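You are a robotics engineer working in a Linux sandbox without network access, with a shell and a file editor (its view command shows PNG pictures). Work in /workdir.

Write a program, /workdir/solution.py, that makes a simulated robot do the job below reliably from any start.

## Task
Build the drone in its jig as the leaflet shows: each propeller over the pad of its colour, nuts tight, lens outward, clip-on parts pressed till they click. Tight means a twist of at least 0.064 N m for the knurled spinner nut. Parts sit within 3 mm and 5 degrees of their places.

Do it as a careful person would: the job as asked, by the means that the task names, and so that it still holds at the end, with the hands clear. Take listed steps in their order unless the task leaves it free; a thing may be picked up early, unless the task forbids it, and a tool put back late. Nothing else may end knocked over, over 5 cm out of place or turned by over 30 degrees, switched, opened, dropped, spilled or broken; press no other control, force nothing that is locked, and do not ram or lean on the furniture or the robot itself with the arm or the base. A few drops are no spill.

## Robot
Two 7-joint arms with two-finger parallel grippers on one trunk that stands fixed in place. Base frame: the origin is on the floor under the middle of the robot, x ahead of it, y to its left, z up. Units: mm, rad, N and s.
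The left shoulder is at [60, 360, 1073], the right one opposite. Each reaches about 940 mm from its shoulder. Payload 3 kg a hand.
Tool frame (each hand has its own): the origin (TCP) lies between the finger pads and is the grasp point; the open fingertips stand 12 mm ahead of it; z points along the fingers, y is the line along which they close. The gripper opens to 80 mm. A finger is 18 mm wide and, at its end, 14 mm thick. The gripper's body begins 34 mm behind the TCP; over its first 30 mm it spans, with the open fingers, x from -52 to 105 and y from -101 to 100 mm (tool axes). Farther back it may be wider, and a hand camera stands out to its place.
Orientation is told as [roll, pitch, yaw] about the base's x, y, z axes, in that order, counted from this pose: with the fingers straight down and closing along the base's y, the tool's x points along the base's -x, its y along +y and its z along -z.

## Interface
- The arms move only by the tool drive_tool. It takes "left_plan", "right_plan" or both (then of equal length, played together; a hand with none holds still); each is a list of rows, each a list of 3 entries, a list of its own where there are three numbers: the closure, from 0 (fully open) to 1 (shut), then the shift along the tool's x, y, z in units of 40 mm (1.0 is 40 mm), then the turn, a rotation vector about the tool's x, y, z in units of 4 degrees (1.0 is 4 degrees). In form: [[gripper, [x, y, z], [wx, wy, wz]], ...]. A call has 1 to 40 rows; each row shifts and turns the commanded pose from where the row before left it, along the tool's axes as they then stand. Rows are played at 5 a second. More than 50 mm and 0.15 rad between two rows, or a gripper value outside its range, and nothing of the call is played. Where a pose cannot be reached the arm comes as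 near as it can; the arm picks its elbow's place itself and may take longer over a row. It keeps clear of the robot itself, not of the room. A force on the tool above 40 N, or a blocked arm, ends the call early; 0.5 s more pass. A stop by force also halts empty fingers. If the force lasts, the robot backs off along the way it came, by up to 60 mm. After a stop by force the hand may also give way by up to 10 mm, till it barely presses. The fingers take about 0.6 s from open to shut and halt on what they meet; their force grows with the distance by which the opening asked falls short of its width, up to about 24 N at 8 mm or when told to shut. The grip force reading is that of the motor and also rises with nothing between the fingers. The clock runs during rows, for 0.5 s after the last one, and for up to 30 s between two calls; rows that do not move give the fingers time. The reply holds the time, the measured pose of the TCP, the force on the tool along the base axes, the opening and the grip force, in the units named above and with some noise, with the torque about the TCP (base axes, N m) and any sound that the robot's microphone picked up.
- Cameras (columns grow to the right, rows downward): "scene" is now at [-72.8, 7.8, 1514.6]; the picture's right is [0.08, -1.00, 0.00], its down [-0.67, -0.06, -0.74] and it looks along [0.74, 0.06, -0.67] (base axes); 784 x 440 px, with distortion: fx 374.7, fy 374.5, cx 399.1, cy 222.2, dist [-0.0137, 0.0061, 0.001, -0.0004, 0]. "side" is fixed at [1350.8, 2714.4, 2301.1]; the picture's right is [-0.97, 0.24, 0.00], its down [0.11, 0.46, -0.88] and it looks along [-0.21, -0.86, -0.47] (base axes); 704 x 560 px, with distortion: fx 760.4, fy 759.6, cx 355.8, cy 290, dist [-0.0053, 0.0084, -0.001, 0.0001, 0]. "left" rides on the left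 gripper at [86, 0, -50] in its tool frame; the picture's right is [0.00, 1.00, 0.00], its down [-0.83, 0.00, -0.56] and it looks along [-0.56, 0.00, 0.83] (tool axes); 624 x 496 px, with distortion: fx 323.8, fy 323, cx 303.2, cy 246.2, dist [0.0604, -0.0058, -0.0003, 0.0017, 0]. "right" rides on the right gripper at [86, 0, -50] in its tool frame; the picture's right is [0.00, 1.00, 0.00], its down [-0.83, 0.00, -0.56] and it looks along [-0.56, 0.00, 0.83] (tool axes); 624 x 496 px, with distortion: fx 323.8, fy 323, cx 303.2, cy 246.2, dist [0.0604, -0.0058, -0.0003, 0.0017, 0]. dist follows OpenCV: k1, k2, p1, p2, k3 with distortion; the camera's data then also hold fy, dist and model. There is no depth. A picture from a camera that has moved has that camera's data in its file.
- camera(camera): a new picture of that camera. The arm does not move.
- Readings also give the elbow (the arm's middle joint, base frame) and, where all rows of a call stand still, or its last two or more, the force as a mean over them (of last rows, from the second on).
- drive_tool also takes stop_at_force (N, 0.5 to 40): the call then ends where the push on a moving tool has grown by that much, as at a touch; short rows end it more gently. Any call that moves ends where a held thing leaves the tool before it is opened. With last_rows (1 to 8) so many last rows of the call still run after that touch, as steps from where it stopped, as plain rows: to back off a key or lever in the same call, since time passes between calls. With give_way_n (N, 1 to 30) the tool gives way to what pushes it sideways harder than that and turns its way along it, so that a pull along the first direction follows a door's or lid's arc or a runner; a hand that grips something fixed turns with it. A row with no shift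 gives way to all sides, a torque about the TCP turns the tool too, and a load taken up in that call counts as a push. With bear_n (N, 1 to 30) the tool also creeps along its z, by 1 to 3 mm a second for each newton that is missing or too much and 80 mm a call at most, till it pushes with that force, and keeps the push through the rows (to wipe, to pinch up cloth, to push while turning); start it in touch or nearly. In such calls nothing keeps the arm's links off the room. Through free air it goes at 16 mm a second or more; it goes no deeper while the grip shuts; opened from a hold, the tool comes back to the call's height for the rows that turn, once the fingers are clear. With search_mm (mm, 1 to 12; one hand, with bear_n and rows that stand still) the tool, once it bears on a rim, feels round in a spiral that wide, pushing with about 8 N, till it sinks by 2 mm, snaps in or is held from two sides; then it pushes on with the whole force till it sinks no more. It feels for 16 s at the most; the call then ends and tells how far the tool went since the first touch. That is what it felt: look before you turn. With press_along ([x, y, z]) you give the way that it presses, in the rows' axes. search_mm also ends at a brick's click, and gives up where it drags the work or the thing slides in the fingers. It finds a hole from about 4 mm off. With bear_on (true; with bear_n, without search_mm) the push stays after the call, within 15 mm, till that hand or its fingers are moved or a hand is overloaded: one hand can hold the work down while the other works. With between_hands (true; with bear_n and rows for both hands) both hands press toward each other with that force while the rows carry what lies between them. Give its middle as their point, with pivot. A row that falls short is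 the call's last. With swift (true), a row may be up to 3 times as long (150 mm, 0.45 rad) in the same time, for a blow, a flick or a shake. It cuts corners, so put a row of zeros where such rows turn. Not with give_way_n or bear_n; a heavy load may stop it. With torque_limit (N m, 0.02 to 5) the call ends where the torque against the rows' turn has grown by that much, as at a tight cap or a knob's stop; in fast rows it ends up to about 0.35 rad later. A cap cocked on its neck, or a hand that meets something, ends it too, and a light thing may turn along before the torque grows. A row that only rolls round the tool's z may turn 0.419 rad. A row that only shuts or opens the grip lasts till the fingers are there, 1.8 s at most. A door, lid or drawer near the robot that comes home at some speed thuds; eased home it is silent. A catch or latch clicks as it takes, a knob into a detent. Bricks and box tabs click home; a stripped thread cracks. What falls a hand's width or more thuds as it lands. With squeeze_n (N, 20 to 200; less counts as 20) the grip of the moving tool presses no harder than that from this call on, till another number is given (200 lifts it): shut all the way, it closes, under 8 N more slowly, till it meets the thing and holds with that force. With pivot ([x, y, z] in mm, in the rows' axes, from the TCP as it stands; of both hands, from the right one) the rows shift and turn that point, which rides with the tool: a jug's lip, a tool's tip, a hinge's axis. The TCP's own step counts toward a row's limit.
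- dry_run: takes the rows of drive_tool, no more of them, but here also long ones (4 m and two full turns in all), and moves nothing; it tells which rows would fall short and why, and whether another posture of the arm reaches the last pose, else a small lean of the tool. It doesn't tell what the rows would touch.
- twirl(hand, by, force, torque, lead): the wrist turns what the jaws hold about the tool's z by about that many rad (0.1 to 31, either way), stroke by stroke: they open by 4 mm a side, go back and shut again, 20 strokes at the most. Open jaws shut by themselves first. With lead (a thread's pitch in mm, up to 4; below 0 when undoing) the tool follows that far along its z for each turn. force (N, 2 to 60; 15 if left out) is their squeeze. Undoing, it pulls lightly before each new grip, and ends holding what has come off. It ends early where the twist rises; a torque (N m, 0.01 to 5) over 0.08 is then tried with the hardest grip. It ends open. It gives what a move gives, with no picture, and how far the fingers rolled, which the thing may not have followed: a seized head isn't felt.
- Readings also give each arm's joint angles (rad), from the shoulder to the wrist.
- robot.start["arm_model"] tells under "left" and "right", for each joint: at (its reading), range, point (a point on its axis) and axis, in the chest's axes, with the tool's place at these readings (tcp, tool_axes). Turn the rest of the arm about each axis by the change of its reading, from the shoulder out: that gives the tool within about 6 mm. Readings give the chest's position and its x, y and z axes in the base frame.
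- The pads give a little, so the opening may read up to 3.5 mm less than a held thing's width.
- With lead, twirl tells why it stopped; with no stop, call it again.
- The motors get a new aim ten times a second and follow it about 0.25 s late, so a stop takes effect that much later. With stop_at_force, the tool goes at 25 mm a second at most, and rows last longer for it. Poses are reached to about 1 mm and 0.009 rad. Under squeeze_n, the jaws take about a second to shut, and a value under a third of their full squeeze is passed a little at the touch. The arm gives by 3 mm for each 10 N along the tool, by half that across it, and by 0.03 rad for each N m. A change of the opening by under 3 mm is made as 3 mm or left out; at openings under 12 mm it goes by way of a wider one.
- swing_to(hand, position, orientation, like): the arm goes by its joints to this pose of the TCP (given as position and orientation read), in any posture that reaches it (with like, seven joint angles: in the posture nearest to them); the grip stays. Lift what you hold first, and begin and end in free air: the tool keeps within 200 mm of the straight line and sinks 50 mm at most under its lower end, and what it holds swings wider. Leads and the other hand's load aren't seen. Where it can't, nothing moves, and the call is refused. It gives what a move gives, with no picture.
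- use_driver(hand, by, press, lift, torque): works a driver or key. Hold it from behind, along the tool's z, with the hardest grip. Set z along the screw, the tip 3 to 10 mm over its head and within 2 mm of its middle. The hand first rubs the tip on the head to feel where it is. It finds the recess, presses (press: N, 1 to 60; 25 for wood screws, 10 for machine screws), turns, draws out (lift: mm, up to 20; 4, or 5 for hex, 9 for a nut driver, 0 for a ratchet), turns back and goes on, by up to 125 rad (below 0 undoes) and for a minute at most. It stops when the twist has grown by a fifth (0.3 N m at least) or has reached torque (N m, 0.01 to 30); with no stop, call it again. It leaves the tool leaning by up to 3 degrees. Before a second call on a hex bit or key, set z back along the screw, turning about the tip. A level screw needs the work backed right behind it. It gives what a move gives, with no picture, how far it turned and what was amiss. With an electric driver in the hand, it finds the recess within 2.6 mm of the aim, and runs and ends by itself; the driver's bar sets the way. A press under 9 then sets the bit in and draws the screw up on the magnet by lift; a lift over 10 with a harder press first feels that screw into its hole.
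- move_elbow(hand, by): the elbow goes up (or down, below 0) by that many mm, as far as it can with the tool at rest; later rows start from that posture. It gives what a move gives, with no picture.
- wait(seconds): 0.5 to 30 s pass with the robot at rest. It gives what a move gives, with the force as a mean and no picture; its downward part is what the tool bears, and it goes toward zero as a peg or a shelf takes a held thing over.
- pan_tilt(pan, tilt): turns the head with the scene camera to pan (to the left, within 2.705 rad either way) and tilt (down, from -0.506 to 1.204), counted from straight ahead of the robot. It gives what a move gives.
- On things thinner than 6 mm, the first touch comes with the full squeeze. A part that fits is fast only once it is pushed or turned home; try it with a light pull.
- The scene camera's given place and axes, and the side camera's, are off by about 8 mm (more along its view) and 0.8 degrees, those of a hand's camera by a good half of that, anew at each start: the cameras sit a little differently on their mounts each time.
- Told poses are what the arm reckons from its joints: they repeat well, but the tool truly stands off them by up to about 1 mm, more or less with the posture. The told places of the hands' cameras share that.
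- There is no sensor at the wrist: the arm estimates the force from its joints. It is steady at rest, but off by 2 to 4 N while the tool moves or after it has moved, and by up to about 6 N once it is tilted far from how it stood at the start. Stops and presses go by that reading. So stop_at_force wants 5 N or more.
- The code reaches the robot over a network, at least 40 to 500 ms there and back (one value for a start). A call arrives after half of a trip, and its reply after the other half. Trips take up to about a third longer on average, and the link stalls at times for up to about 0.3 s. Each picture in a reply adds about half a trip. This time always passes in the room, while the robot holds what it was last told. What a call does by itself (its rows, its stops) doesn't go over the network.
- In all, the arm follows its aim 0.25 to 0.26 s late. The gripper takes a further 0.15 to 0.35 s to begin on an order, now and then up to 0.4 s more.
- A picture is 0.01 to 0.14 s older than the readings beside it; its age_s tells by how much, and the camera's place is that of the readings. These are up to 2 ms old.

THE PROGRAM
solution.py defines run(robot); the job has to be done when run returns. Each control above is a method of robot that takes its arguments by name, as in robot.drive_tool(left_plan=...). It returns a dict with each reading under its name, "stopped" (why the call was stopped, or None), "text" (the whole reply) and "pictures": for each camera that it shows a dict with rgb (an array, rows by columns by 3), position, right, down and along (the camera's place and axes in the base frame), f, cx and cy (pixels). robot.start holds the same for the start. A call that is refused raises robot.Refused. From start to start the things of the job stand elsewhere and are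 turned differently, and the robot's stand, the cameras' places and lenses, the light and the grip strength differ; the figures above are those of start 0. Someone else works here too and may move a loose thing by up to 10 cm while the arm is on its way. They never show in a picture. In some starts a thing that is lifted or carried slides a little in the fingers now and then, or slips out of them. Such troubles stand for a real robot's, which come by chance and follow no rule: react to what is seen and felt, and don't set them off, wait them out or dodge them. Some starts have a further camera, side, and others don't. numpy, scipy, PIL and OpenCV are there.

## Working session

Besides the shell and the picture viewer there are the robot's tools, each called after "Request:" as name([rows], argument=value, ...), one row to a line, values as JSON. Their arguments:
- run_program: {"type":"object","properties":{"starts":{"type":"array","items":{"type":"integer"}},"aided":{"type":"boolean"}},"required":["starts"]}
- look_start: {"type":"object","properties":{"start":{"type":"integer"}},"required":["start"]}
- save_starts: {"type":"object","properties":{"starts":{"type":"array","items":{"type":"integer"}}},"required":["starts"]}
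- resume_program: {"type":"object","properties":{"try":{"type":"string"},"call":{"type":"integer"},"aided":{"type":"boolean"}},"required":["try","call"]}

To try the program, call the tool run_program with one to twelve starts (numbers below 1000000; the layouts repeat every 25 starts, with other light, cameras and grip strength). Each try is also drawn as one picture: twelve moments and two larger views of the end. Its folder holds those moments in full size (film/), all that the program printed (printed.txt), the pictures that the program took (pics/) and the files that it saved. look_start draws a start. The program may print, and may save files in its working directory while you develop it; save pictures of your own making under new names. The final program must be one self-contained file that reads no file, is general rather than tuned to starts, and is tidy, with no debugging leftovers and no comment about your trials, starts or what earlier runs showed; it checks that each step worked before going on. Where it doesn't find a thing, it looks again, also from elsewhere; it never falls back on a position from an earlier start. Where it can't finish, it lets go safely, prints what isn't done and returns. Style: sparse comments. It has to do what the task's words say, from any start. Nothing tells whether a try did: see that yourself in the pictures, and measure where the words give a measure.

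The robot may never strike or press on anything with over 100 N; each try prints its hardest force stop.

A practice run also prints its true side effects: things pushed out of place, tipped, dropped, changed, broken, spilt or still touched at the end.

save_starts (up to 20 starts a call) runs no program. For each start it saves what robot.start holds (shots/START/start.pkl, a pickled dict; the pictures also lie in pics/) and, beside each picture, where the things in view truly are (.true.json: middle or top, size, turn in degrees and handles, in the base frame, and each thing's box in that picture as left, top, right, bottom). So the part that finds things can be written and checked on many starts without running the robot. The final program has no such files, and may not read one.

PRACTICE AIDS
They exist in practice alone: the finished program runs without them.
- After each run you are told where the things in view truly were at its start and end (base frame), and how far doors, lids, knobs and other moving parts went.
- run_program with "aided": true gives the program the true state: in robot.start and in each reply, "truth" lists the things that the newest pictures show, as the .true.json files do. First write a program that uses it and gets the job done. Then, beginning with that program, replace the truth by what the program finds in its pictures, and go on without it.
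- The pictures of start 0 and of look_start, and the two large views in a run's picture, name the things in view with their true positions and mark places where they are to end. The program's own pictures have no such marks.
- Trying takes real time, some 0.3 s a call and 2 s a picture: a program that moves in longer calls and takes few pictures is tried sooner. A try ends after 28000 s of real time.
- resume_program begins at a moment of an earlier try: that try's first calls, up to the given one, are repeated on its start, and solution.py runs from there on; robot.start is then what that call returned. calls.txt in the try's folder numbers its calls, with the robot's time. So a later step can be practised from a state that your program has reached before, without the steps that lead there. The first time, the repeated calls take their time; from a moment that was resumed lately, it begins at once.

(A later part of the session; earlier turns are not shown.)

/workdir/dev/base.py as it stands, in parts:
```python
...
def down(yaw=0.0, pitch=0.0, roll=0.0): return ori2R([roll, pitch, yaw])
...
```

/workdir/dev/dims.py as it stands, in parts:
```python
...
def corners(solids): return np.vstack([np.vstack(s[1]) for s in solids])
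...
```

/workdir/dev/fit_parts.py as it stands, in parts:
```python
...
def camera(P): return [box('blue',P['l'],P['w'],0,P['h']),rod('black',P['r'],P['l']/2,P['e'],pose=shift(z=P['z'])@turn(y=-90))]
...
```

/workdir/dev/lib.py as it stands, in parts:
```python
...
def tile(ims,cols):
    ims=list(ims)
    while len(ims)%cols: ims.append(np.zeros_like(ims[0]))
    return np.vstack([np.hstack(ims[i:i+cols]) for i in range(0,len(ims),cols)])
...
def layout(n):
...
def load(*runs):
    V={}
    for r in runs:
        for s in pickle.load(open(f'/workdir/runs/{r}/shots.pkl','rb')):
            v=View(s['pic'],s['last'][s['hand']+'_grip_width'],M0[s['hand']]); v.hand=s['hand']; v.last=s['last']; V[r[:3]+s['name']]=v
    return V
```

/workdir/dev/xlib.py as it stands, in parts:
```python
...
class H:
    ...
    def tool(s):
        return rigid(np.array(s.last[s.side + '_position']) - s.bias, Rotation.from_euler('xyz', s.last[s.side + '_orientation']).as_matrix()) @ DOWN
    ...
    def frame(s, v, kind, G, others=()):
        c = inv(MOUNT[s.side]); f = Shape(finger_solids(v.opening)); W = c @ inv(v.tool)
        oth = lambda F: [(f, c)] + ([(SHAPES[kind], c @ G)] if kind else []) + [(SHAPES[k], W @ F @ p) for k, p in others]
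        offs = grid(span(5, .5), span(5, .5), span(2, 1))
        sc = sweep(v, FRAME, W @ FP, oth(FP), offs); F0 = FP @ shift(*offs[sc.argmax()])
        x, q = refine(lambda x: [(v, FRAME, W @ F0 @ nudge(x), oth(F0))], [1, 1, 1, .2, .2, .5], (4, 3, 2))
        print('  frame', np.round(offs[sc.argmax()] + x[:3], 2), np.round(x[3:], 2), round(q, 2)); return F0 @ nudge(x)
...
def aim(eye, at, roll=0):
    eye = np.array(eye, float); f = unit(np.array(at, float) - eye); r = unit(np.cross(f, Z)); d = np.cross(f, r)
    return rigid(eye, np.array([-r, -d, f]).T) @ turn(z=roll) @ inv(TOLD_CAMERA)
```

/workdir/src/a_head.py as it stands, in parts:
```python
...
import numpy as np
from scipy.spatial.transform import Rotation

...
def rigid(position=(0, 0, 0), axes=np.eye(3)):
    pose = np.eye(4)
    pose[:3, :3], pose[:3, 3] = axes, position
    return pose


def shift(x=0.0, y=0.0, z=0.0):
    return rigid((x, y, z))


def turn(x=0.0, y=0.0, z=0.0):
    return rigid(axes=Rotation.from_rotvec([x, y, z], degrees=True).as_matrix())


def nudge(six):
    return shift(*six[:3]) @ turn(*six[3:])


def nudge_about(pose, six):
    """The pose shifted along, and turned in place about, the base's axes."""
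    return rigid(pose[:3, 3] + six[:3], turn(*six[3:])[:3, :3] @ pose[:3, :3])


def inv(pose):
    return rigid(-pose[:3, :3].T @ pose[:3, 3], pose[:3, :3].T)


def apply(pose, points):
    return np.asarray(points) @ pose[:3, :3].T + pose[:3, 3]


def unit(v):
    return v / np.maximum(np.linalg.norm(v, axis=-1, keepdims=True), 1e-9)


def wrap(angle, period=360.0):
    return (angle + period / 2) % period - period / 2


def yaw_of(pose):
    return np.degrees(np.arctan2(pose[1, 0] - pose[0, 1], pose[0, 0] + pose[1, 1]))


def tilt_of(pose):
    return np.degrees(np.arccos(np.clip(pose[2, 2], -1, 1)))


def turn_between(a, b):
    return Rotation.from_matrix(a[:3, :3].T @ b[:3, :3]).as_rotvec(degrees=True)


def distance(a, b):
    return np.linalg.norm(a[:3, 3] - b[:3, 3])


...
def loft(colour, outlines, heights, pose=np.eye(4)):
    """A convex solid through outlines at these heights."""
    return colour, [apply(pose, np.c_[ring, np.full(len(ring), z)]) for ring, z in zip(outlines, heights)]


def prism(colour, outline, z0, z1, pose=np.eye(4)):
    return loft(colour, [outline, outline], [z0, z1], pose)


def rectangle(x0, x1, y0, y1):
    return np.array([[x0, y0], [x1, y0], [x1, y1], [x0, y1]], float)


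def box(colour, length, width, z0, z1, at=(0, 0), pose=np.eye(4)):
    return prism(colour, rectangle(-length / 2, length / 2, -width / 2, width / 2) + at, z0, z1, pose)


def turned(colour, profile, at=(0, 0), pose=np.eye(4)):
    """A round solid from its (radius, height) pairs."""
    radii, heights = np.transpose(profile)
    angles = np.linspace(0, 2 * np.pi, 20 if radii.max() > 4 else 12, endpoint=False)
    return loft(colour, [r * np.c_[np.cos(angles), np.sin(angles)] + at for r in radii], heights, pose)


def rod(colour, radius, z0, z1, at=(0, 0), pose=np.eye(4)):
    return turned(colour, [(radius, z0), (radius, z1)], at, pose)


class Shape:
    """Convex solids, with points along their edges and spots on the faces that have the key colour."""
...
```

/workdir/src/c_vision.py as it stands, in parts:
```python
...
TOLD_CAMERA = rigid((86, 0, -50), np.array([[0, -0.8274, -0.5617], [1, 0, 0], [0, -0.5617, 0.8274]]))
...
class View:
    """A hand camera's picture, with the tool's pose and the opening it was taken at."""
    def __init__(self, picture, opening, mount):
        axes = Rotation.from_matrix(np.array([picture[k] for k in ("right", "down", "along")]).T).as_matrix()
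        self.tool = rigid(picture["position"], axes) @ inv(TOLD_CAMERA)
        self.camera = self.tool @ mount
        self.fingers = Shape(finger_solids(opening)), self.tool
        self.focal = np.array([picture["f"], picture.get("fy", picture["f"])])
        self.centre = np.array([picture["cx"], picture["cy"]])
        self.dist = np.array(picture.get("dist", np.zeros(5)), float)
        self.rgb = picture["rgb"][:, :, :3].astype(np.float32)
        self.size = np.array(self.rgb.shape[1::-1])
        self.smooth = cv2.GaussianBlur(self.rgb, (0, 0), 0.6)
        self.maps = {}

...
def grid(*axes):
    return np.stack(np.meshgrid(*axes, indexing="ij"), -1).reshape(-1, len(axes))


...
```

View /workdir/v/m.png

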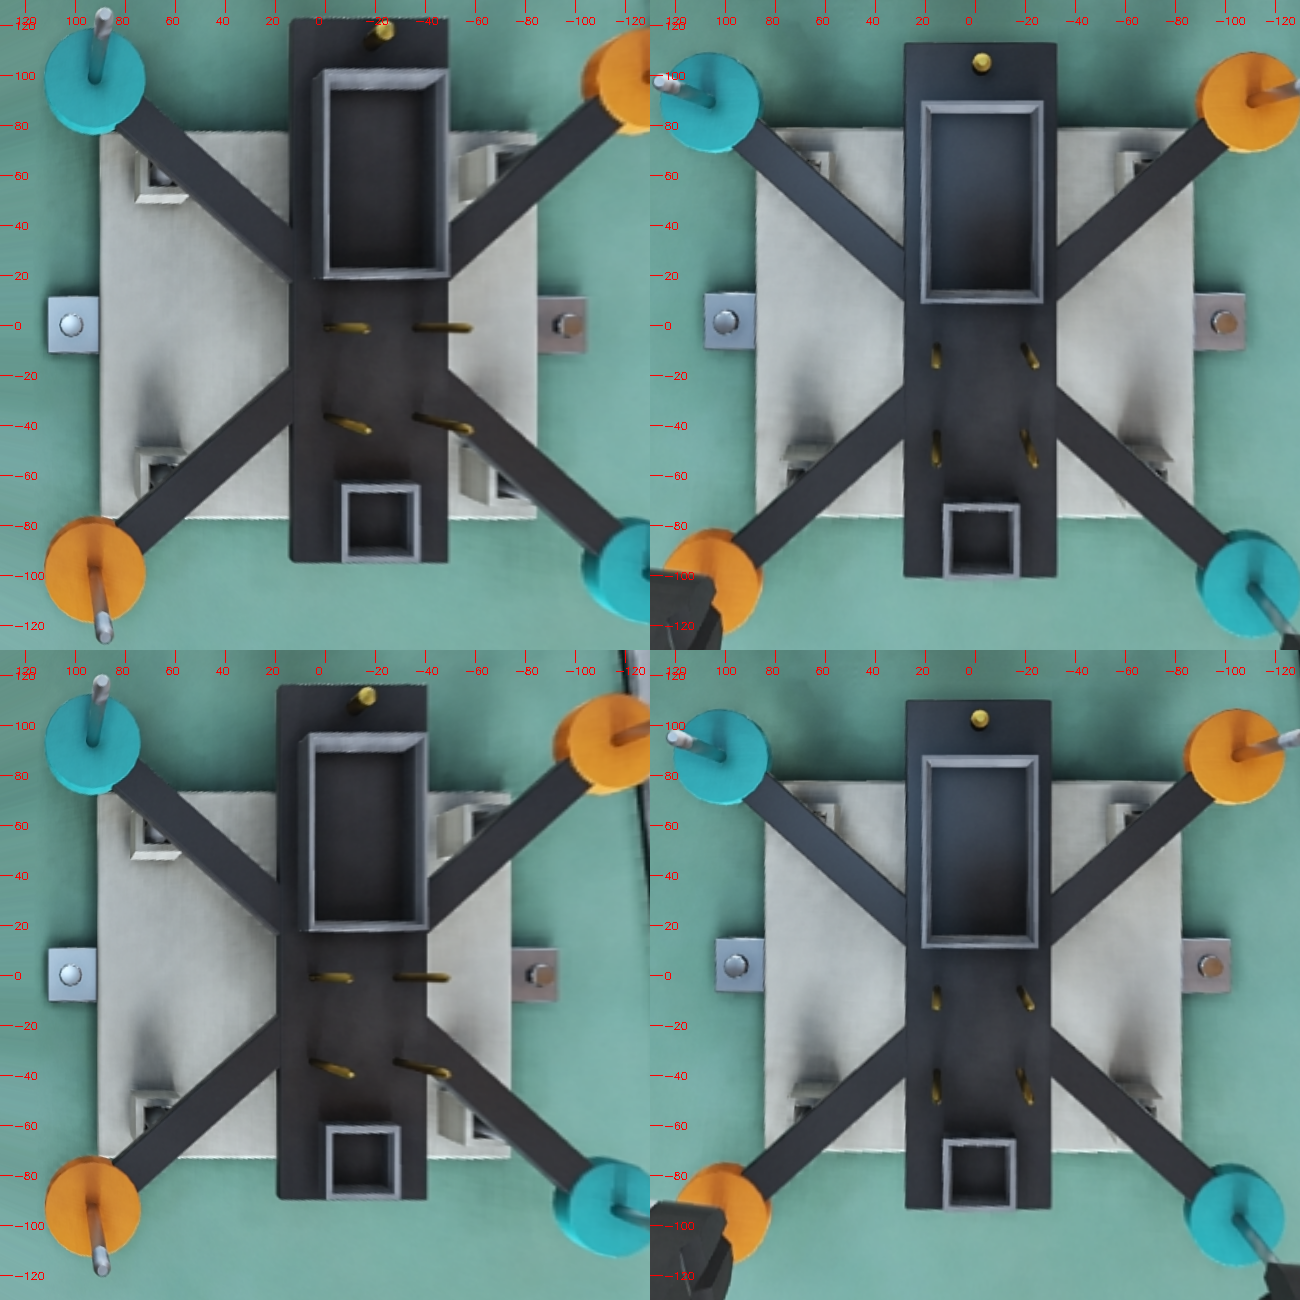

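```bash
cd /workdir && cat > src/b_models.py <<'E'


# ---------------------------------------------------------------- the kit (z up from each part's foot)

PADS = {"far left": ((84.6, 94.6), "teal"), "far right": ((84.6, -94.6), "orange"),
        "near right": ((-84.6, -94.6), "teal"), "near left": ((-84.6, 94.6), "orange")}
STACK_X, CAMERA_X, BATTERY_X, ANTENNA_X, POST_PITCH = -15.9, -65.7, 49.8, 96.7, 15.2
TABLE, MAT, JIG_TOP = -37.0, -34.0, -32.0
LEAFLET_WIDTH, LEAFLET_LEAN = 412, turn(y=25)
NUT_RISE, NUT_LEAD = 4.7, 0.8


def walls(length, width, thickness, height, x):
    return ([box("grey", thickness, width, 0, height, (x + s * (length - thickness) / 2, 0)) for s in (1, -1)]
            + [box("grey", length, thickness, 0, height, (x, s * (width - thickness) / 2)) for s in (1, -1)])


def bore(radius, z, at=(0, 0)):
    return rod("hole", radius, z, z + 0.05, at)


def frame_shape():
    """The drone's frame: z = 0 is the top of its plate, the nose points along -x."""
    solids = [prism("black", rectangle(-81.5, 105.3, -26.75, 26.75), -3.5, 0), rod("brass", 3, 0, 7.9, (ANTENNA_X, 0))]
    for (x, y), colour in PADS.values():
        outward = turn(z=np.degrees(np.arctan2(y, x)))
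        solids += [prism("black", rectangle(32, np.hypot(x, y) - 16.5, -6.85, 6.85), -4.1, -0.4, outward),
                   rod(colour, 17.4, -5.2, 0.2, (x, y)),
                   turned("steel", [(2.4, 0.2), (2.4, 33.6), (1.5, 36.2)], (x, y)),
                   rod("brass", 1.45, 0, 22.5, (STACK_X + POST_PITCH * np.sign(x), POST_PITCH * np.sign(y)))]
    return Shape(solids + walls(67.9, 41, 2.6, 8.4, BATTERY_X) + walls(26, 26, 2.8, 5.5, CAMERA_X), spacing=2)


def jig_shape():
    cups = [box("white", 20, 20, JIG_TOP, -16, at) for at in itertools.product((55, -55), (62, -62))]
    tabs = [box("steel", 23, 22, TABLE, -28, (0, y)) for y in (100, -100)]
    return Shape([box("white", 158, 178, TABLE, JIG_TOP)] + cups + tabs, spacing=20)


def board_shape(colour):
    solids = [box(colour, 37.9, 37.9, 3.3, 4.8), box("black", 10.2, 10.2, 4.8, 5.6)]
    for side in range(4):
        corner = apply(turn(z=90 * side), (POST_PITCH, POST_PITCH, 0))[:2]
        solids += [rod("grommet", 4.1, 0, 7.8, corner), bore(1.75, 7.8, corner),
                   box("white", 4.1, 14, 4.8, 7.1, (16.9, 0), turn(z=90 * side))]
    return Shape(solids, colour)


def camera_shape():
    lens = rod("black", 5.8, 9.2, 18.5, pose=shift(z=13.4) @ turn(y=-90))
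    return Shape([box("blue", 18.4, 18.4, 0, 20.5), lens], "blue")


def canopy_shape():
    foot = rectangle(-23.6, 23.6, -23.6, 23.6)
    return Shape([loft("white", [foot, foot, 0.71 * foot], [0, 24.5, 33]), rod("black", 2.9, 33, 37.5)], "white")


def battery_shape():
    bands = [box("black", 8.7, 33.3, 27, 27.05, (x, 0)) for x in (25.5, -25.5)]
    return Shape([box("yellow", 59.7, 33.3, 0, 27), bore(6.3, 27)] + bands, "yellow")


def propeller_shape(colour, hand):
    stations = [(6, 3.6, 2.85), (18, 7.6, 3.4), (36, 8.6, 2.6), (54.6, 6.1, 1.35), (63.3, 2.0, 0.45)]
    rings = [np.array([(x * half, y, 5.2 - hand * x * rise + z) for x, z in rectangle(-1, 1, -0.4, 0.4)])
             for y, half, rise in stations]
    blades = [(colour, [apply(side, inner), apply(side, outer)])
              for side in (turn(), turn(z=180)) for inner, outer in zip(rings, rings[1:])]
    return Shape([rod(colour, 7, 0, 9.5), bore(2.9, 9.5)] + blades, colour)


def nut_shape():
    cone = turned("steel", [(7.75, 12.1), (6.85, 15), (5.1, 18), (2.1, 21)])
    return Shape([rod("steel", 7.85, 0, 12.1), cone], "steel", 1.2)


def finger_shape(opening):
    tip = np.array([(8.65, -5.2), (8.65, 9.7), (6, 12), (-6, 12), (-8.65, 9.7), (-8.65, -5.2)])
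    sideways = np.eye(4)[[0, 2, 1, 3]]
    solids = []
    for side in (1, -1):
        pose = np.diag([1, side, 1, 1]) @ shift(y=opening / 2)
        solids += [prism("pad", tip, 0, 9.35, pose @ sideways), prism("white", tip, 9.35, 14.1, pose @ sideways),
                   loft("white", [rectangle(-9.5, 9.5, 18.5, 27), rectangle(-8.65, 8.65, 8.1, 15.4)], [-23, -5.2], pose),
                   prism("white", rectangle(-10.5, 10.5, 12, 28), -38, -23, pose)]
    return Shape(solids)


ROUND = tuple(range(0, 360, 10))


@dataclass
class Grip:
    """A way to hold a part: floors are heights of the fingers' lowest corner over its foot, sides are the
    directions that the hand may lean toward, and backs move the fingers against that direction."""
    width: float
    opening: float
    floors: tuple
    sides: tuple = ROUND
    backs: tuple = (0,)
    cost: float = 0


@dataclass
class Part:
    """period: the turn after which it looks the same (0 if round); pin: its foot's height over the mat."""
    shape: Shape
    period: float
    grips: list
    clicks: bool = False
    pin: float = 0

    @property
    def height(self):
        return self.shape.corners[:, 2].max()


FRAME, JIG, PIN = frame_shape(), jig_shape(), Shape([rod("steel", 5, 0, 16)])
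LEAFLET = Shape([box("white", 4, LEAFLET_WIDTH + 20, 0, 295, pose=LEAFLET_LEAN)], spacing=20)
SQUARE, LENGTHWISE = (0, 90, 180, 270), (0, 180)
BOARD_GRIPS = [Grip(38, 52, (2,), SQUARE)]
HUB_GRIPS = [Grip(14, 32, (2,), (90, 270)), Grip(14, 44, (2,), (68, 112, 248, 292), cost=2),
             Grip(14, 54, (2,), (45, 135, 225, 315), cost=4)]
PARTS = {
    "power board": Part(board_shape("purple"), 90, BOARD_GRIPS),
    "flight board": Part(board_shape("green"), 90, BOARD_GRIPS),
    "nose camera": Part(camera_shape(), 360, [Grip(18.5, 36, (8.5,), LENGTHWISE)], clicks=True),
    "canopy": Part(canopy_shape(), 90, [Grip(47, 60, (10, 14), SQUARE), Grip(5.8, 24, (33.5,), cost=8)], clicks=True),
    "battery": Part(battery_shape(), 180, [Grip(33.5, 48, (11, 15, 19), LENGTHWISE, (0, 10, 20))], clicks=True),
    "motor": Part(Shape([rod("black", 13.5, 0, 4), rod("red", 13.65, 4, 18.8), bore(2.75, 18.8)], "red"), 0,
                  [Grip(27.3, 42, (4, 9))]),
    "orange propeller": Part(propeller_shape("orange", 1), 180, HUB_GRIPS, pin=7.8),
    "teal propeller": Part(propeller_shape("teal", -1), 180, HUB_GRIPS, pin=7.8),
    "nut": Part(nut_shape(), 0, [Grip(15.7, 28, (2.5,))]),
    "puck": Part(Shape([rod("black", 12.9, 0, 11.8)], "black"), 0, [Grip(25.8, 40, (2.5,))], clicks=True),
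    "antenna": Part(Shape([rod("brass", 5.9, 0, 11.8), rod("black", 2.4, 11.8, 49.8), rod("red", 7.9, 49.8, 63)], "red"),
                    0, [Grip(15.8, 32, (46,))], clicks=True),
}


@dataclass(eq=False)
class Step:
    """seat: the part's place in the frame's axes; entry: how far over it the part meets its guides."""
    name: str
    kind: str
    seat: np.ndarray
    entry: float
    spins: bool = False


STEPS = [
    Step("power board", "power board", shift(STACK_X), 22.5),
    Step("flight board", "flight board", shift(STACK_X, 0, 8), 14.5),
    Step("nose camera", "nose camera", shift(CAMERA_X), 5.5),
    Step("canopy", "canopy", shift(STACK_X), 23),
    Step("battery", "battery", shift(BATTERY_X), 8.4),
    *(Step(f"{pad} motor", "motor", shift(*at, 0.2), 36, True) for pad, (at, _) in PADS.items()),
    *(Step(f"{pad} propeller", f"{colour} propeller", shift(*at, 19), 17.2, True) for pad, (at, colour) in PADS.items()),
    *(Step(f"{pad} nut", "nut", shift(*at, 28.5), 7.7, True) for pad, (at, _) in PADS.items()),
    Step("antenna", "antenna", shift(ANTENNA_X), 7.9, True),
    Step("puck", "puck", shift(STACK_X, 0, 33), 4.5, True),
]
E
sed -i 's/Shape(finger_solids(opening)), self.tool/finger_shape(opening), self.tool/' src/c_vision.py
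cat > src/d_arm.py <<'E'


# ---------------------------------------------------------------- arms

DOWN = rigid(axes=np.diag([-1.0, 1, -1]))
PAD_MIDDLE, FINGERTIP = 3.4, 12.0
MOST_STRETCH, LEAST_BEND = 706, 13
STILL = [[0, 0, 0], [0, 0, 0]]


class Trouble(Exception):
    """Something went wrong that a new look and a new try may mend."""


def lean(azimuth, tilt):
    """The tool's turn with its fingers leaning toward the azimuth and its camera on that side."""
    return turn(z=azimuth) @ turn(y=-tilt) @ turn(z=180) @ DOWN


def pinch(floor, tilt, back=0.0):
    """The tool, leaning toward x, with the pads round the z axis and their lowest corner at the floor."""
    height = floor + 8.6 * np.cos(np.radians(tilt)) + 9 * np.sin(np.radians(tilt))
    return shift(-back, 0, height) @ lean(0, tilt) @ shift(z=-PAD_MIDDLE)


class Posture:
    """How an arm with its elbow up stands for each of the tool's poses."""

    def __init__(self, sign, poses):
        shoulder, z = np.array([60, 360 * sign, 1073]), poses[:, :3, 2]
        crossing = poses[:, :3, 3] - 207 * z
        forearm = unit(crossing - shoulder - 200 * Z)
        for _ in range(5):
            across = unit(forearm - dot(forearm, z)[:, None] * z)
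            wrist = crossing - 88 * across
            self.stretch, line = np.linalg.norm(wrist - shoulder, axis=1), unit(wrist - shoulder)
            dip = np.arccos(np.clip((self.stretch + 47625 / self.stretch) / 785.6, -1, 1))[:, None] + np.radians(12.1)
            forearm = np.cos(dip) * line - np.sin(dip) * unit(Z - line[:, 2:] * line)
        x, sideways = poses[:, :3, 0], unit(np.cross(forearm, z))
        self.outward = unit(line * [1, 1, 0])
        self.bend = np.degrees(np.arccos(dot(forearm, z)))
        self.roll = wrap(sign * np.degrees(np.arctan2(dot(np.cross(across, x), z), -dot(across, x))) + 60) - 60
        tilt = np.degrees(np.arccos(np.clip(-z[:, 2], -1, 1)))
        self.spare_roll = np.minimum(self.roll + 206 + 0.55 * tilt, 105 - self.roll)
        self.reaches = (self.stretch < MOST_STRETCH) & (self.bend > LEAST_BEND) & (self.spare_roll > 0)
        self.joints = np.stack([crossing + 70 * z, crossing, wrist, wrist + 70 * sideways, wrist - 70 * sideways], 1)


class Arm:
    """Keeps track of the commanded pose (aim), which is what the rows act on."""

    def __init__(self, robot, side):
        self.robot, self.side, self.sign = robot, side, 1 if side == "left" else -1
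        self.reply, self.heard = robot.start, ""
        self.mount, self.bias = TOLD_CAMERA, np.zeros(3)
        self.closure = 0.0
        self.load = None
        self.aim = self.pose

    def read(self, name):
        return np.array(self.reply[f"{self.side}_{name}"], float)

    @property
    def pose(self):
        axes = Rotation.from_euler("xyz", self.read("orientation")).as_matrix()
        return rigid(self.read("position") - self.bias, axes) @ DOWN

    @property
    def width(self):
        return float(self.read("grip_width"))

    @property
    def lag(self):
        """How far the tool stays over its aim."""
        return self.pose[2, 3] - self.aim[2, 3]

    def look(self):
        view = View(self.robot.camera(camera=self.side)["pictures"][self.side], self.width, self.mount)
        change = self.pose[:3, 3] - view.tool[:3, 3]
        self.bias, self.aim = self.bias + change, shift(*-change) @ self.aim
        return view

    def rows(self, poses, step=40):
        rows = []
        for pose in poses:
            spin, way = turn_between(self.aim, pose), (pose - self.aim)[:3, 3]
            only_rolls = np.abs([*spin[:2], *(way @ pose[:3, :2])]).max() < 1e-6
            count = int(max(np.linalg.norm(way) / step, np.linalg.norm(spin) / (23.9 if only_rolls else 8.5))) + 1
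            for i in range(count):
                axes = (self.aim @ turn(*spin * i / count))[:3, :3]
                rows.append([self.closure, (way @ axes / count / 40).tolist(), (spin / count / 4).tolist()])
            self.aim = pose
        return rows

    def jaw_row(self, opening):
        self.closure = float(np.clip(1 - opening / 80, 0, 1))
        return [[self.closure, *STILL]]

    def drive(self, rows, **options):
        """Plays the rows and tells whether they all ran."""
        self.heard = ""
        for first in range(0, len(rows), 40):
            self.reply = self.robot.drive_tool(**{f"{self.side}_plan": rows[first:first + 40]}, **options)
            self.heard += str(self.reply.get("heard", ""))
            if self.reply["stopped"]:
                self.aim = self.pose
                return False
        return True

    def resync(self):
        """Draws the aim toward the measured pose; only where nothing pushes on the tool."""
        pose = self.pose
        share = 1.0 if distance(pose, self.aim) > 1.8 else 0.35
        self.aim = nudge_about(self.aim, [*share * (pose - self.aim)[:3, 3], 0, 0, 0])
        self.aim = self.aim @ turn(*share * turn_between(self.aim, pose))

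    def move(self, *poses, step=40, **options):
        """A move through free air that has to arrive."""
        for path in (poses, poses[-1:]):
            if not self.drive(self.rows(path, step) + [[self.closure, *STILL]], **options):
                raise Trouble(f"the {self.side} arm was stopped: {self.reply['stopped']}")
            miss = distance(self.pose, poses[-1]) + 1.5 * np.linalg.norm(turn_between(self.pose, poses[-1]))
            self.resync()
            if miss < 4:
                return
            if miss > 40:
                break
            self.aim = self.pose
        self.aim = self.pose
        raise Trouble(f"the {self.side} arm fell {miss:.0f} mm short")

    def push(self, pose, step=3, **options):
        """A move that may meet something."""
        return self.drive(self.rows([pose], step), **options)

    def relax(self):
        self.push(self.pose)

    def grip(self, opening):
        self.drive(self.jaw_row(opening))
        if opening > 0:
            self.aim = self.pose

    def route(self, start, goal):
        """Poses from start to goal that keep the arm within its reach and the last joint off its stops."""
        count = int(max(distance(start, goal) / 38, np.linalg.norm(turn_between(start, goal)) / 8)) + 2
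        share = np.linspace(0, 1, count)[:, None]
        poses = np.tile(start, (count, 1, 1))
        poses[:, :3, 3] += share * (goal - start)[:3, 3]
        poses[:, :3, 2] = unit(start[:3, 2] + share * (goal - start)[:3, 2])
        for _ in range(15):
            posture = Posture(self.sign, poses)
            over = posture.stretch - max(MOST_STRETCH - 4, *posture.stretch[[0, -1]])
            straight = posture.bend < min(LEAST_BEND + 4, *posture.bend[[0, -1]])
            poses[:, :3, 3] -= np.maximum(over, 0)[:, None] * posture.outward
            poses[:, :3, 2] = unit(poses[:, :3, 2] - 0.035 * straight[:, None] * posture.outward)
        swings = np.cross(start[:3, 2], poses[:, :3, 2])
        swings = unit(swings) * np.arccos(np.clip(poses[:, :3, 2] @ start[:3, 2], -1, 1))[:, None]
        poses[:, :3, :3] = Rotation.from_rotvec(swings).as_matrix() @ start[:3, :3]
        twist = turn_between(poses[-1], goal)[2]
        routes = [poses @ np.array([turn(z=s * angle) for s in share[:, 0]])
                  for angle in (twist, twist - 360 * np.sign(twist))]
        return min(routes, key=self.unwinding)

    def unwinding(self, poses):
        """0 if the last joint stays between its stops along the poses, else the turn that it would lack."""
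        posture = Posture(self.sign, poses)
        twists = [-self.sign * turn_between(a, b)[2] for a, b in zip(poses, poses[1:])]
        return 360 * round(abs(posture.roll[0] + sum(twists) - posture.roll[-1]) / 360)
E
python3 - <<'E'
s=open('/workdir/src/a_head.py').read()
s=s.replace('''def wrap(angle''','''def dot(a, b):
    return (a * b).sum(-1)


def wrap(angle''')
s=s.replace('''def nudge(six):''','''def raised(pose, height):
    return shift(z=height) @ pose


def levelled(pose):
    return shift(*pose[:3, 3]) @ turn(z=yaw_of(pose))


def nudge(six):''')
open('/workdir/src/a_head.py','w').write(s)
E
```

```text
(no output)
```

```bash
cd /workdir && python3 - <<'E'
s=open('src/d_arm.py').read()
a=s.index("    def route(self, start, goal):")
s=s[:a]+'''    def route(self, start, goal):
        """Poses from start to goal that keep the arm within its reach and the last joint off its stops."""
        def swung(z):
            swing = unit(np.cross(start[:3, 2], z)) * np.arccos(np.clip(z @ start[:3, 2], -1, 1))[..., None]
            return Rotation.from_rotvec(swing).as_matrix() @ start[:3, :3]

        ends = Posture(self.sign, np.array([start, goal]))
        twist, needed = turn_between(rigid(axes=swung(goal[:3, 2])), goal)[2], self.sign * (ends.roll[0] - ends.roll[1])
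        twist = needed + wrap(twist - needed)
        angle = np.hypot(twist, np.degrees(np.linalg.norm((goal - start)[:3, 2])))
        share = np.linspace(0, 1, int(max(distance(start, goal) / 36, angle / 7.8)) + 2)[:, None]
        poses = start + share[:, None] * (goal - start)
        for _ in range(15):
            poses[:, :3, 2] = unit(poses[:, :3, 2])
            posture = Posture(self.sign, poses)
            over = posture.stretch - max(MOST_STRETCH - 4, *ends.stretch)
            straight = posture.bend < min(LEAST_BEND + 4, *ends.bend) - 0.01
            poses[:, :3, 3] -= np.maximum(over, 0)[:, None] * posture.outward
            poses[:, :3, 2] -= 0.035 * straight[:, None] * posture.outward
        poses[:, :3, :3] = swung(unit(poses[:, :3, 2])) @ Rotation.from_euler("z", share * twist, True).as_matrix()
        return poses
'''
s=s.replace('''            dip = np.arccos(np.clip((self.stretch + 47625 / self.stretch) / 785.6, -1, 1))[:, None] + np.radians(12.1)
''','''            cosine = (self.stretch ** 2 + FOREARM ** 2 - UPPER_ARM ** 2) / (2 * self.stretch * FOREARM)
            dip = np.arccos(np.clip(cosine, -1, 1))[:, None] + np.radians(12.1)
''')
s=s.replace("MOST_STRETCH, LEAST_BEND = 706, 13","UPPER_ARM, FOREARM, MOST_STRETCH, LEAST_BEND = 326.6, 392.8, 706, 13")
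s=s.replace('''        self.reaches = (self.stretch < MOST_STRETCH) & (self.bend > LEAST_BEND) & (self.spare_roll > 0)
''','''        self.spare = np.min([MOST_STRETCH - self.stretch, 1.5 * (self.bend - LEAST_BEND), 2 * self.spare_roll], axis=0)
''')
s=s.replace("self.reply, self.heard = robot.start, \"\"","self.reply, self.clicks = robot.start, 0")
s=s.replace('''        self.heard = ""
        for first''','''        for first''')
s=s.replace('''            self.heard += str(self.reply.get("heard", ""))
''','''            self.clicks += any(word in str(self.reply.get("heard")) for word in ("snap", "click"))
''')
open('src/d_arm.py','w').write(s)
E
cat > src/e_plan.py <<'E'


# ---------------------------------------------------------------- keeping clear

STRAINED = 100
TILTS = (0, 8, 15, 21, 27, 32, 37, 41, 45)


def underside(x0, x1, y0, y1, z0, z1, spacing):
    """Points on those faces of a box in the tool's axes that may face down."""
    points = grid(*(np.linspace(a, b, int((b - a) / spacing) + 2) for a, b in ((x0, x1), (y0, y1), (z0, z1))))
    return points[(points[:, 0] == x0) | (points[:, 2] == z1)]


HAND = np.vstack([underside(-20, 20, -101, 101, -100, -34, 9), underside(-52, -20, -17, 17, -85, -48, 8),
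                  underside(20, 106, -22, 22, -80, -34, 9)])
JOINT_RADIUS = 62
JOINT = JOINT_RADIUS * unit(underside(-1, 1, -1, 1, -1, 0, 0.4) * [1, 1, -1] - [0, 0, 0.4])


def finger_points(width, opening):
    """The room that the fingers take between holding this width and standing this far open."""
    inner, outer = (width / 2 + 3 if width else 0), opening / 2
    half = np.vstack([underside(-9, 9, inner, outer + 14, -5, 12, 3), underside(-9, 9, inner + 6, outer + 21, -14, -5, 4),
                      underside(-10, 10, inner + 9, outer + 28, -34, -14, 5)])
    return np.vstack([half, half * [1, -1, 1]])


def placed(poses, points):
    return points @ poses[:, :3, :3].transpose(0, 2, 1) + poses[:, None, :3, 3]


class Relief:
    """The height of everything on the bench on a 2 mm grid, grown sideways by several margins."""

    def __init__(self, frame, bodies):
        self.origin, self.grown = frame[:2, 3] - [400, 640], {}
        heights = np.full((400, 640), frame[2, 3] + TABLE, np.float32)
        for shape, pose in bodies:
            normals = shape.normals @ pose[:3, :3].T
            offsets = shape.offsets + normals @ pose[:3, 3]
            for (faces, _, _), hull in zip(shape.solids, shape.hulls):
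                corners = apply(pose, hull)
                cells = np.transpose(self.cells(corners))
                low, high = cells.min(0), cells.max(0) + 1
                mask = np.zeros(high - low, np.uint8)
                cv2.fillConvexPoly(mask, cv2.convexHull((cells - low)[:, ::-1].astype(np.int32)), 1)
                inside = np.argwhere(mask) + low
                upper = normals[faces][:, 2] > 0.2
                normal, offset = normals[faces][upper], offsets[faces][upper]
                roofs = (offset - (self.origin + 2 * inside) @ normal[:, :2].T + np.hypot(*normal[:, :2].T)) / normal[:, 2]
                np.maximum.at(heights, tuple(inside.T), roofs.min(1, initial=corners[:, 2].max()))
        self.grown[0] = heights

    def cells(self, points):
        cells = np.clip(np.rint((points[..., :2] - self.origin) / 2).astype(int), 0, [399, 639])
        return cells[..., 0], cells[..., 1]

    def height(self, cells, margin=0):
        if margin not in self.grown:
            disc = cv2.getStructuringElement(cv2.MORPH_ELLIPSE, (margin + 1, margin + 1))
            self.grown[margin] = cv2.dilate(self.grown[0], disc)
        return self.grown[margin][cells]

    def gap(self, points, margin):
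        return (points[..., 2] - self.height(self.cells(points), margin)).min(-1)

    def room(self, points, margins, gain=1):
        """About how far each set of points stays from everything; gain makes a gap in height count for more."""
        cells = self.cells(points)
        return np.max([np.minimum(m, gain * (points[..., 2] - self.height(cells, m)).min(-1)) for m in margins], axis=0)


def hand_points(poses, joints):
    return np.concatenate([placed(poses, HAND), (joints[:, :, None] + JOINT).reshape(len(poses), -1, 3)], axis=1)


def effort(arm, relief, poses, fingers):
    """A cost for each pose of the tool: over STRAINED near a limit, endless beyond it."""
    posture, cost = Posture(arm.sign, poses), np.full(len(poses), np.inf)
    near = np.flatnonzero(posture.spare > -6)
    if len(near):
        tips = relief.room(placed(poses[near], fingers), (2, 4, 8), 3)
        body = relief.room(hand_points(poses[near], posture.joints[near]), (6, 12, 20))
        spare, tilt = posture.spare[near], np.degrees(np.arccos(np.clip(-poses[near, 2, 2], -1, 1)))
        own = (12 / np.maximum(tips, 1) + 36 / np.maximum(body, 1) + np.maximum(16 - spare, 0) / 6 + 0.05 * tilt
               + 0.006 * abs(posture.roll[near] + 170) + STRAINED * ((spare < 0) | (tips < 2) | (body < 4)))
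        cost[near] = np.where((tips > -1) & (body > 1), own, np.inf)
    return cost


@dataclass(eq=False)
class Thing:
    kind: str
    pose: np.ndarray
    score: float = 1.0

    @property
    def part(self):
        return PARTS[self.kind]


@dataclass
class Carry:
    """grasp: the tool in the thing's axes as it lies; hold: the same once the fingers have shut."""
    cost: float
    arm: Arm = None
    thing: Thing = None
    grip: Grip = None
    grasp: np.ndarray = None
    hold: np.ndarray = None
    target: np.ndarray = None


def targets_for(pose, kind, spins):
    """The poses that a part may be set down in, and a cost for each; blades are best set crosswise."""
    angles = np.array(ROUND if spins else [0])
    askew = abs(wrap(angles, 180)) if PARTS[kind].period else 0 * angles
    return np.array([pose @ turn(z=angle) for angle in angles]), 0.04 * askew + 3 * (askew > 0)


def plan_carry(arms, thing, relief, targets, costs, spins):
    """The best way for one arm to take the thing and set it down in one of the target poses."""
    best = Carry(np.inf)
    for arm, grip in itertools.product(arms, thing.part.grips):
        fingers, sides = finger_points(grip.width, grip.opening), np.array([turn(z=side) for side in grip.sides])
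        for floor, back, tilt in itertools.product(grip.floors, grip.backs, TILTS):
            extra = grip.cost + 0.1 * (floor - grip.floors[0]) + 0.08 * back
            grasps = sides @ pinch(floor, tilt, back)
            taking = effort(arm, relief, thing.pose @ grasps, fingers) + extra
            if taking.min() >= best.cost:
                continue
            holds = (turn(z=thing.part.grips[0].sides[0]) @ pinch(floor, tilt, back))[None] if spins else grasps
            setting = effort(arm, relief, (targets @ holds[:, None]).reshape(-1, 4, 4), fingers).reshape(len(holds), -1)
            total = taking[:, None] + setting + costs
            side, target = np.unravel_index(total.argmin(), total.shape)
            if total.min() < best.cost:
                best = Carry(total.min(), arm, thing, grip, grasps[side], holds[0 if spins else side], targets[target])
    return best


def plan_strokes(arms, relief, seat, grip):
    """The arm, tilt and falling azimuths with which a nut is screwed down soonest."""
    azimuths, fingers, plans = np.arange(360, 0, -4), finger_points(grip.width, grip.opening), []
    turns = np.array([seat @ turn(z=azimuth) for azimuth in azimuths])
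    for arm, tilt in itertools.product(arms, range(0, 47, 2)):
        free = effort(arm, relief, turns @ pinch(grip.floors[0], tilt), fingers) < STRAINED
        runs = [int(np.argmin(np.roll(free, -first))) for first in range(len(free))]
        first, per_row = int(np.argmax(runs)), 8.4 if tilt else 23.8
        window = min(4 * (runs[first] - 1), 12 * per_row)
        if window >= 20:
            rows, middle = int(np.ceil(window / per_row)), azimuths[first] - 2 * (runs[first] - 1)
            plans.append((window / (0.4 * rows + 2.6), arm, tilt, middle + np.linspace(window, -window, rows + 1) / 2))
    if not plans:
        raise Trouble("no room to turn the nut")
    return max(plans, key=lambda plan: plan[0])[1:]


def separation(arm, poses, other):
    """How far the hand and wrist at each pose stay from those of the other arm."""
    own = np.concatenate([placed(poses, HAND[::6]), Posture(arm.sign, poses).joints], axis=1)
    theirs = np.vstack([apply(other.aim, HAND[::6]), Posture(other.sign, other.aim[None]).joints[0]])
    radii = np.r_[np.full(len(HAND[::6]), 10), np.full(5, JOINT_RADIUS)]
    return np.array([(cdist(points, theirs) - radii - radii[:, None]).min() for points in own])
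E
sed -i 's/^from scipy.spatial.transform import Rotation/from scipy.spatial.distance import cdist\nfrom scipy.spatial.transform import Rotation/' src/a_head.py
cat > dev/p1.py <<'E'
exec(open('dev/lib.py').read())
lay=pickle.load(open('dev/lay.pkl','rb'))
class A:
    def __init__(s,side): s.side=side; s.sign=1 if side=='left' else -1
arms=[A('left'),A('right')]
def desc(arm,T):
    p=Posture(arm.sign,T[None]); return f"az{np.degrees(np.arctan2(T[1,0],T[0,0])):4.0f} W{p.stretch[0]:.0f} b{p.bend[0]:.0f} r{p.roll[0]:.0f}"
for n in map(int,sys.argv[2:]):
    F,L=lay[n]; loose=[Thing(k,P) for k,P in layout(n)]; built=[]; pins=[]; t=time.time(); line=[]
    for st in STEPS:
        base=[(FRAME,F),(JIG,F),(LEAFLET,L)]+built+pins
        tg,cs=targets_for(F@st.seat,st.kind,st.spins)
        c=min((plan_carry(arms,th,Relief(F,base+[(o.part.shape,o.pose) for o in loose if o is not th]),tg,cs,st.spins) for th in loose if th.kind==st.kind),key=lambda c:c.cost)
        th=c.thing or [o for o in loose if o.kind==st.kind][0]
        if c.arm and sys.argv[1]=='v': print(f'{st.name:22s} {c.cost:5.1f} {c.arm.side:5s} tilt {180-tilt_of(c.grasp):.0f} w{c.grip.width} o{c.grip.opening} h{c.grasp[2,3]:.0f} at {th.pose[:2,3].round()} pick',desc(c.arm,th.pose@c.grasp),'| place',desc(c.arm,c.target@c.hold))
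        line.append(f'{c.cost:.0f}{c.arm.side[0] if c.arm else ""}')
        loose.remove(th); pins.append((PIN,th.pose)) if st.spins else 0
        if st.kind=='nut':
            a,tilt,az=plan_strokes(arms,Relief(F,base+[(o.part.shape,o.pose) for o in loose]),F@st.seat,th.part.grips[0]); line[-1]+=f'[{a.side[0]}{tilt} {wrap(az[0]):.0f}/{az[0]-az[-1]:.0f}]'
        built.append((th.part.shape,c.target if c.arm else F@st.seat))
    print(n,' '.join(line),f'{time.time()-t:.0f}s',flush=True)
E
export OMP_NUM_THREADS=1 OPENBLAS_NUM_THREADS=1; python3 dev/p1.py v 0
```

```text
power board              9.8 right tilt 15 w38 o52 h16 at [ 811. -123.] pick az   7 W662 b31 r-165 | place az   0 W686 b42 r-140
flight board             9.8 right tilt 15 w38 o52 h16 at [ 820. -197.] pick az   7 W651 b29 r-173 | place az   0 W685 b43 r-140
nose camera              7.0 right tilt 0 w18.5 o36 h20 at [ 694. -272.] pick az   7 W560 b33 r-179 | place az   0 W684 b56 r-147
canopy                  24.0 right tilt 32 w5.8 o24 h48 at [ 896. -116.] pick az  27 W702 b24 r-202 | place az  20 W640 b13 r-149
far left motor           9.1 left  tilt 15 w27.3 o42 h23 at [ 672. -139.] pick az -53 W664 b32 r-199 | place az -10 W687 b40 r-174
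far right motor         12.1 right tilt 32 w27.3 o42 h24 at [ 737. -132.] pick az -33 W600 b30 r-76 | place az  10 W690 b21 r-153
near right motor         7.2 right tilt 0 w27.3 o42 h21 at [ 680. -204.] pick az   7 W560 b33 r-173 | place az  20 W621 b45 r-173
near left motor          9.2 right tilt 15 w27.3 o42 h23 at [ 745. -196.] pick az -23 W590 b25 r-124 | place az  30 W677 b38 r-167
far left propeller      15.7 left  tilt 15 w14 o32 h16 at [765. 376.] pick az  82 W621 b42 r-80 | place az -30 W687 b41 r-200
far right propeller     20.7 left  tilt 37 w14 o32 h17 at [626. 395.] pick az  82 W507 b43 r-42 | place az -30 W705 b19 r-189
near right propeller     9.2 left  tilt 0 w14 o32 h14 at [696. 386.] pick az  82 W557 b33 r-100 | place az  90 W653 b51 r-58
near left propeller      9.6 left  tilt 0 w14 o32 h14 at [834. 367.] pick az  82 W693 b56 r-99 | place az  90 W572 b39 r-72
far left nut            10.2 left  tilt 15 w15.7 o28 h16 at [751. 275.] pick az  72 W613 b40 r-81 | place az -10 W684 b41 r-174
far right nut           14.2 right tilt 41 w15.7 o28 h17 at [613. 294.] pick az  22 W697 b22 r-109 | place az -10 W690 b27 r-107
near right nut           8.3 left  tilt 0 w15.7 o28 h14 at [682. 285.] pick az  42 W548 b31 r-131 | place az -20 W653 b52 r-168
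near left nut            8.4 left  tilt 0 w15.7 o28 h14 at [821. 266.] pick az  52 W687 b53 r-121 | place az -10 W571 b40 r-172
puck                     8.5 right tilt 15 w25.8 o40 h16 at [ 769. -266.] pick az -23 W598 b24 r-133 | place az  20 W676 b40 r-165
0 10r 10r 7r 24r inf 9l 12r 7r 9r 16l 21l 9l 10l 10l[l18 44/84] 14r[r26 48/56] 8l[l0 -119/286] 8l[l0 -107/286] inf 8r 3s
```

```bash
cd /workdir && cat > dev/p2.py <<'E'
exec(open('dev/p1.py').read().split('for n in map')[0])
n=int(sys.argv[1]); F,L=lay[n]; loose=[Thing(k,P) for k,P in layout(n)]
done=['power board','flight board','nose camera','canopy']
built=[(PARTS[s.kind].shape,F@s.seat) for s in STEPS[:4]]
th=[t for t in loose if t.kind=='battery'][0]
R=Relief(F,[(FRAME,F),(JIG,F),(LEAFLET,L)]+built+[(o.part.shape,o.pose) for o in loose if o is not th and o.kind not in done])
g=th.part.grips[0]; fp=finger_points(g.width,g.opening); print(th.pose[:3,3])
for floor in (11,19):
  for back in (0,10,20):
    for tilt in (21,27,32,37,41,45):
        o=[]
        for P in (th.pose,F@STEPS[4].seat):
            T=(P@pinch(floor,tilt,back))[None]; p=Posture(-1,T); pts=hand_points(T,p.joints)
            k=np.argmin(pts[0,:,2]-R.height(R.cells(pts[0]),6))
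            o+=[f"sp{p.spare[0]:5.0f} W{p.stretch[0]:.0f} b{p.bend[0]:.0f} tips{R.room(placed(T,fp),(2,4,8),3)[0]:6.1f} body{R.room(pts,(6,12,20))[0]:6.1f} {apply(inv(T[0]),pts[0,k]).round()}"]
        print(floor,back,tilt,*o,sep=' | ')
E
python3 dev/p2.py 0
```

```text
[ 904.98 -192.2   748.3 ]
11 | 0 | 21 | sp  -11 W717 b42 tips -39.4 body -13.0 [-20.  57. -34.] | sp  -20 W726 b53 tips   7.8 body  14.1 [-52.  -3. -48.]
11 | 0 | 27 | sp    1 W705 b28 tips -66.5 body -16.0 [-20.  57. -34.] | sp   -9 W715 b41 tips   7.8 body   7.4 [-52.  -3. -48.]
11 | 0 | 32 | sp    9 W697 b19 tips -71.1 body -18.8 [-20.  57. -34.] | sp   -1 W707 b34 tips   7.8 body   1.6 [-52.  -3. -48.]
11 | 0 | 37 | sp   -3 W691 b11 tips -85.9 body -21.9 [-20.  57. -34.] | sp    4 W702 b28 tips   7.8 body  -4.5 [-52.  -3. -48.]
11 | 0 | 41 | sp  -11 W687 b5 tips -90.0 body -19.3 [-12.  57. -34.] | sp    7 W699 b25 tips   7.8 body  -5.2 [-46.  -3. -48.]
11 | 0 | 45 | sp  -13 W686 b4 tips -94.5 body -21.6 [-12.  57. -34.] | sp    9 W697 b24 tips   7.8 body -10.0 [-52. -17. -48.]
11 | 10 | 21 | sp   -2 W708 b36 tips -84.3 body -10.1 [-12.  57. -34.] | sp  -12 W718 b49 tips   7.8 body  14.1 [-46.  -3. -48.]
11 | 10 | 27 | sp   11 W695 b25 tips -87.9 body -12.4 [-12.  57. -34.] | sp   -1 W707 b38 tips   7.8 body  10.3 [-52. -17. -48.]
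11 | 10 | 32 | sp    5 W687 b16 tips -91.4 body -10.3 [ -4.  57. -34.] | sp    7 W699 b31 tips   7.8 body   6.0 [-52. -17. -48.]
11 | 10 | 37 | sp   -7 W681 b8 tips -95.5 body -12.3 [ -4.  57. -34.] | sp   12 W694 b27 tips   7.8 body   0.0 [-52. -17. -48.]
11 | 10 | 41 | sp  -12 W679 b5 tips -91.2 body -14.0 [ -4.  57. -34.] | sp   14 W692 b24 tips   7.8 body  -4.9 [-52. -17. -48.]
11 | 10 | 45 | sp  -11 W676 b5 tips -94.5 body -10.3 [  4.  57. -34.] | sp   15 W690 b23 tips   7.8 body -10.0 [-52. -17. -48.]
11 | 20 | 21 | sp    8 W698 b33 tips -75.7 body  -7.3 [ -4.  57. -34.] | sp   -4 W710 b44 tips   7.8 body  12.5 [-20. -22. -34.]
11 | 20 | 27 | sp   14 W686 b22 tips -71.5 body  -5.1 [  4.  57. -34.] | sp    7 W699 b35 tips   7.8 body   9.5 [-52. -17. -48.]
11 | 20 | 32 | sp    1 W678 b14 tips -72.4 body  -6.1 [  4.  57. -34.] | sp   14 W692 b30 tips   7.8 body   6.1 [-52. -17. -48.]
11 | 20 | 37 | sp  -10 W671 b6 tips -66.6 body  -2.6 [ 12.  57. -34.] | sp   19 W687 b26 tips   7.8 body   2.9 [-52. -17. -48.]
11 | 20 | 41 | sp  -13 W669 b4 tips -67.6 body  -3.5 [ 12.  57. -34.] | sp   16 W685 b24 tips   6.7 body  -0.7 [-46. -17. -48.]
11 | 20 | 45 | sp   -9 W666 b7 tips -69.0 body  -4.6 [ 12.  57. -34.] | sp   14 W683 b22 tips   4.0 body  -5.5 [-46. -17. -48.]
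19 | 0 | 21 | sp  -10 W716 b41 tips -15.4 body  -5.0 [-20.  57. -34.] | sp  -19 W725 b53 tips   8.0 body  20.0 [-52.  -3. -48.]
19 | 0 | 27 | sp    3 W703 b28 tips -42.5 body  -8.0 [-20.  57. -34.] | sp   -7 W713 b41 tips   8.0 body  15.4 [-52.  -3. -48.]
19 | 0 | 32 | sp    9 W695 b19 tips -47.1 body -10.8 [-20.  57. -34.] | sp    0 W706 b34 tips   8.0 body   9.6 [-52.  -3. -48.]
19 | 0 | 37 | sp   -3 W689 b11 tips -61.9 body -13.9 [-20.  57. -34.] | sp    6 W700 b28 tips   8.0 body   3.5 [-52.  -3. -48.]
19 | 0 | 41 | sp  -11 W685 b5 tips -66.0 body -11.3 [-12.  57. -34.] | sp    9 W697 b26 tips   8.0 body   2.8 [-46.  -3. -48.]
19 | 0 | 45 | sp  -13 W684 b4 tips -70.5 body -13.6 [-12.  57. -34.] | sp   11 W695 b24 tips   8.0 body  -2.0 [-52. -17. -48.]
19 | 10 | 21 | sp   -0 W706 b36 tips -60.3 body  -2.1 [-12.  57. -34.] | sp  -11 W717 b49 tips   8.0 body  20.0 [-46.  -3. -48.]
19 | 10 | 27 | sp   13 W693 b25 tips -63.9 body  -4.4 [-12.  57. -34.] | sp    1 W705 b38 tips   8.0 body  15.4 [-52. -17. -48.]
19 | 10 | 32 | sp    5 W685 b16 tips -67.4 body  -2.3 [ -4.  57. -34.] | sp    8 W698 b32 tips   8.0 body  12.0 [-52. -17. -48.]
19 | 10 | 37 | sp   -6 W679 b9 tips -71.5 body  -4.3 [ -4.  57. -34.] | sp   13 W693 b27 tips   8.0 body   7.4 [-52. -17. -48.]
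19 | 10 | 41 | sp  -12 W677 b5 tips -67.2 body  -6.0 [ -4.  57. -34.] | sp   16 W690 b25 tips   8.0 body   3.1 [-52. -17. -48.]
19 | 10 | 45 | sp  -12 W674 b5 tips -70.5 body  -2.3 [  4.  57. -34.] | sp   15 W688 b23 tips   8.0 body  -2.0 [-52. -17. -48.]
19 | 20 | 21 | sp   10 W696 b33 tips -51.7 body   0.7 [ -4.  57. -34.] | sp   -3 W709 b45 tips   8.0 body  20.0 [-20. -22. -34.]
19 | 20 | 27 | sp   14 W684 b22 tips -47.5 body   2.9 [  4.  57. -34.] | sp    9 W697 b35 tips   8.0 body  17.5 [-52. -17. -48.]
19 | 20 | 32 | sp    2 W676 b14 tips -48.4 body   1.9 [  4.  57. -34.] | sp   16 W690 b30 tips   8.0 body  13.0 [-52. -17. -48.]
19 | 20 | 37 | sp  -10 W669 b7 tips -42.6 body   5.4 [ 12.  57. -34.] | sp   19 W685 b26 tips   8.0 body   8.0 [-52. -17. -48.]
19 | 20 | 41 | sp  -13 W667 b4 tips -43.6 body   4.5 [ 12.  57. -34.] | sp   16 W683 b24 tips   8.0 body   6.0 [-46. -17. -48.]
19 | 20 | 45 | sp   -9 W664 b7 tips -45.0 body   3.4 [ 12.  57. -34.] | sp   14 W681 b23 tips   8.0 body   2.5 [-46. -17. -48.]
```

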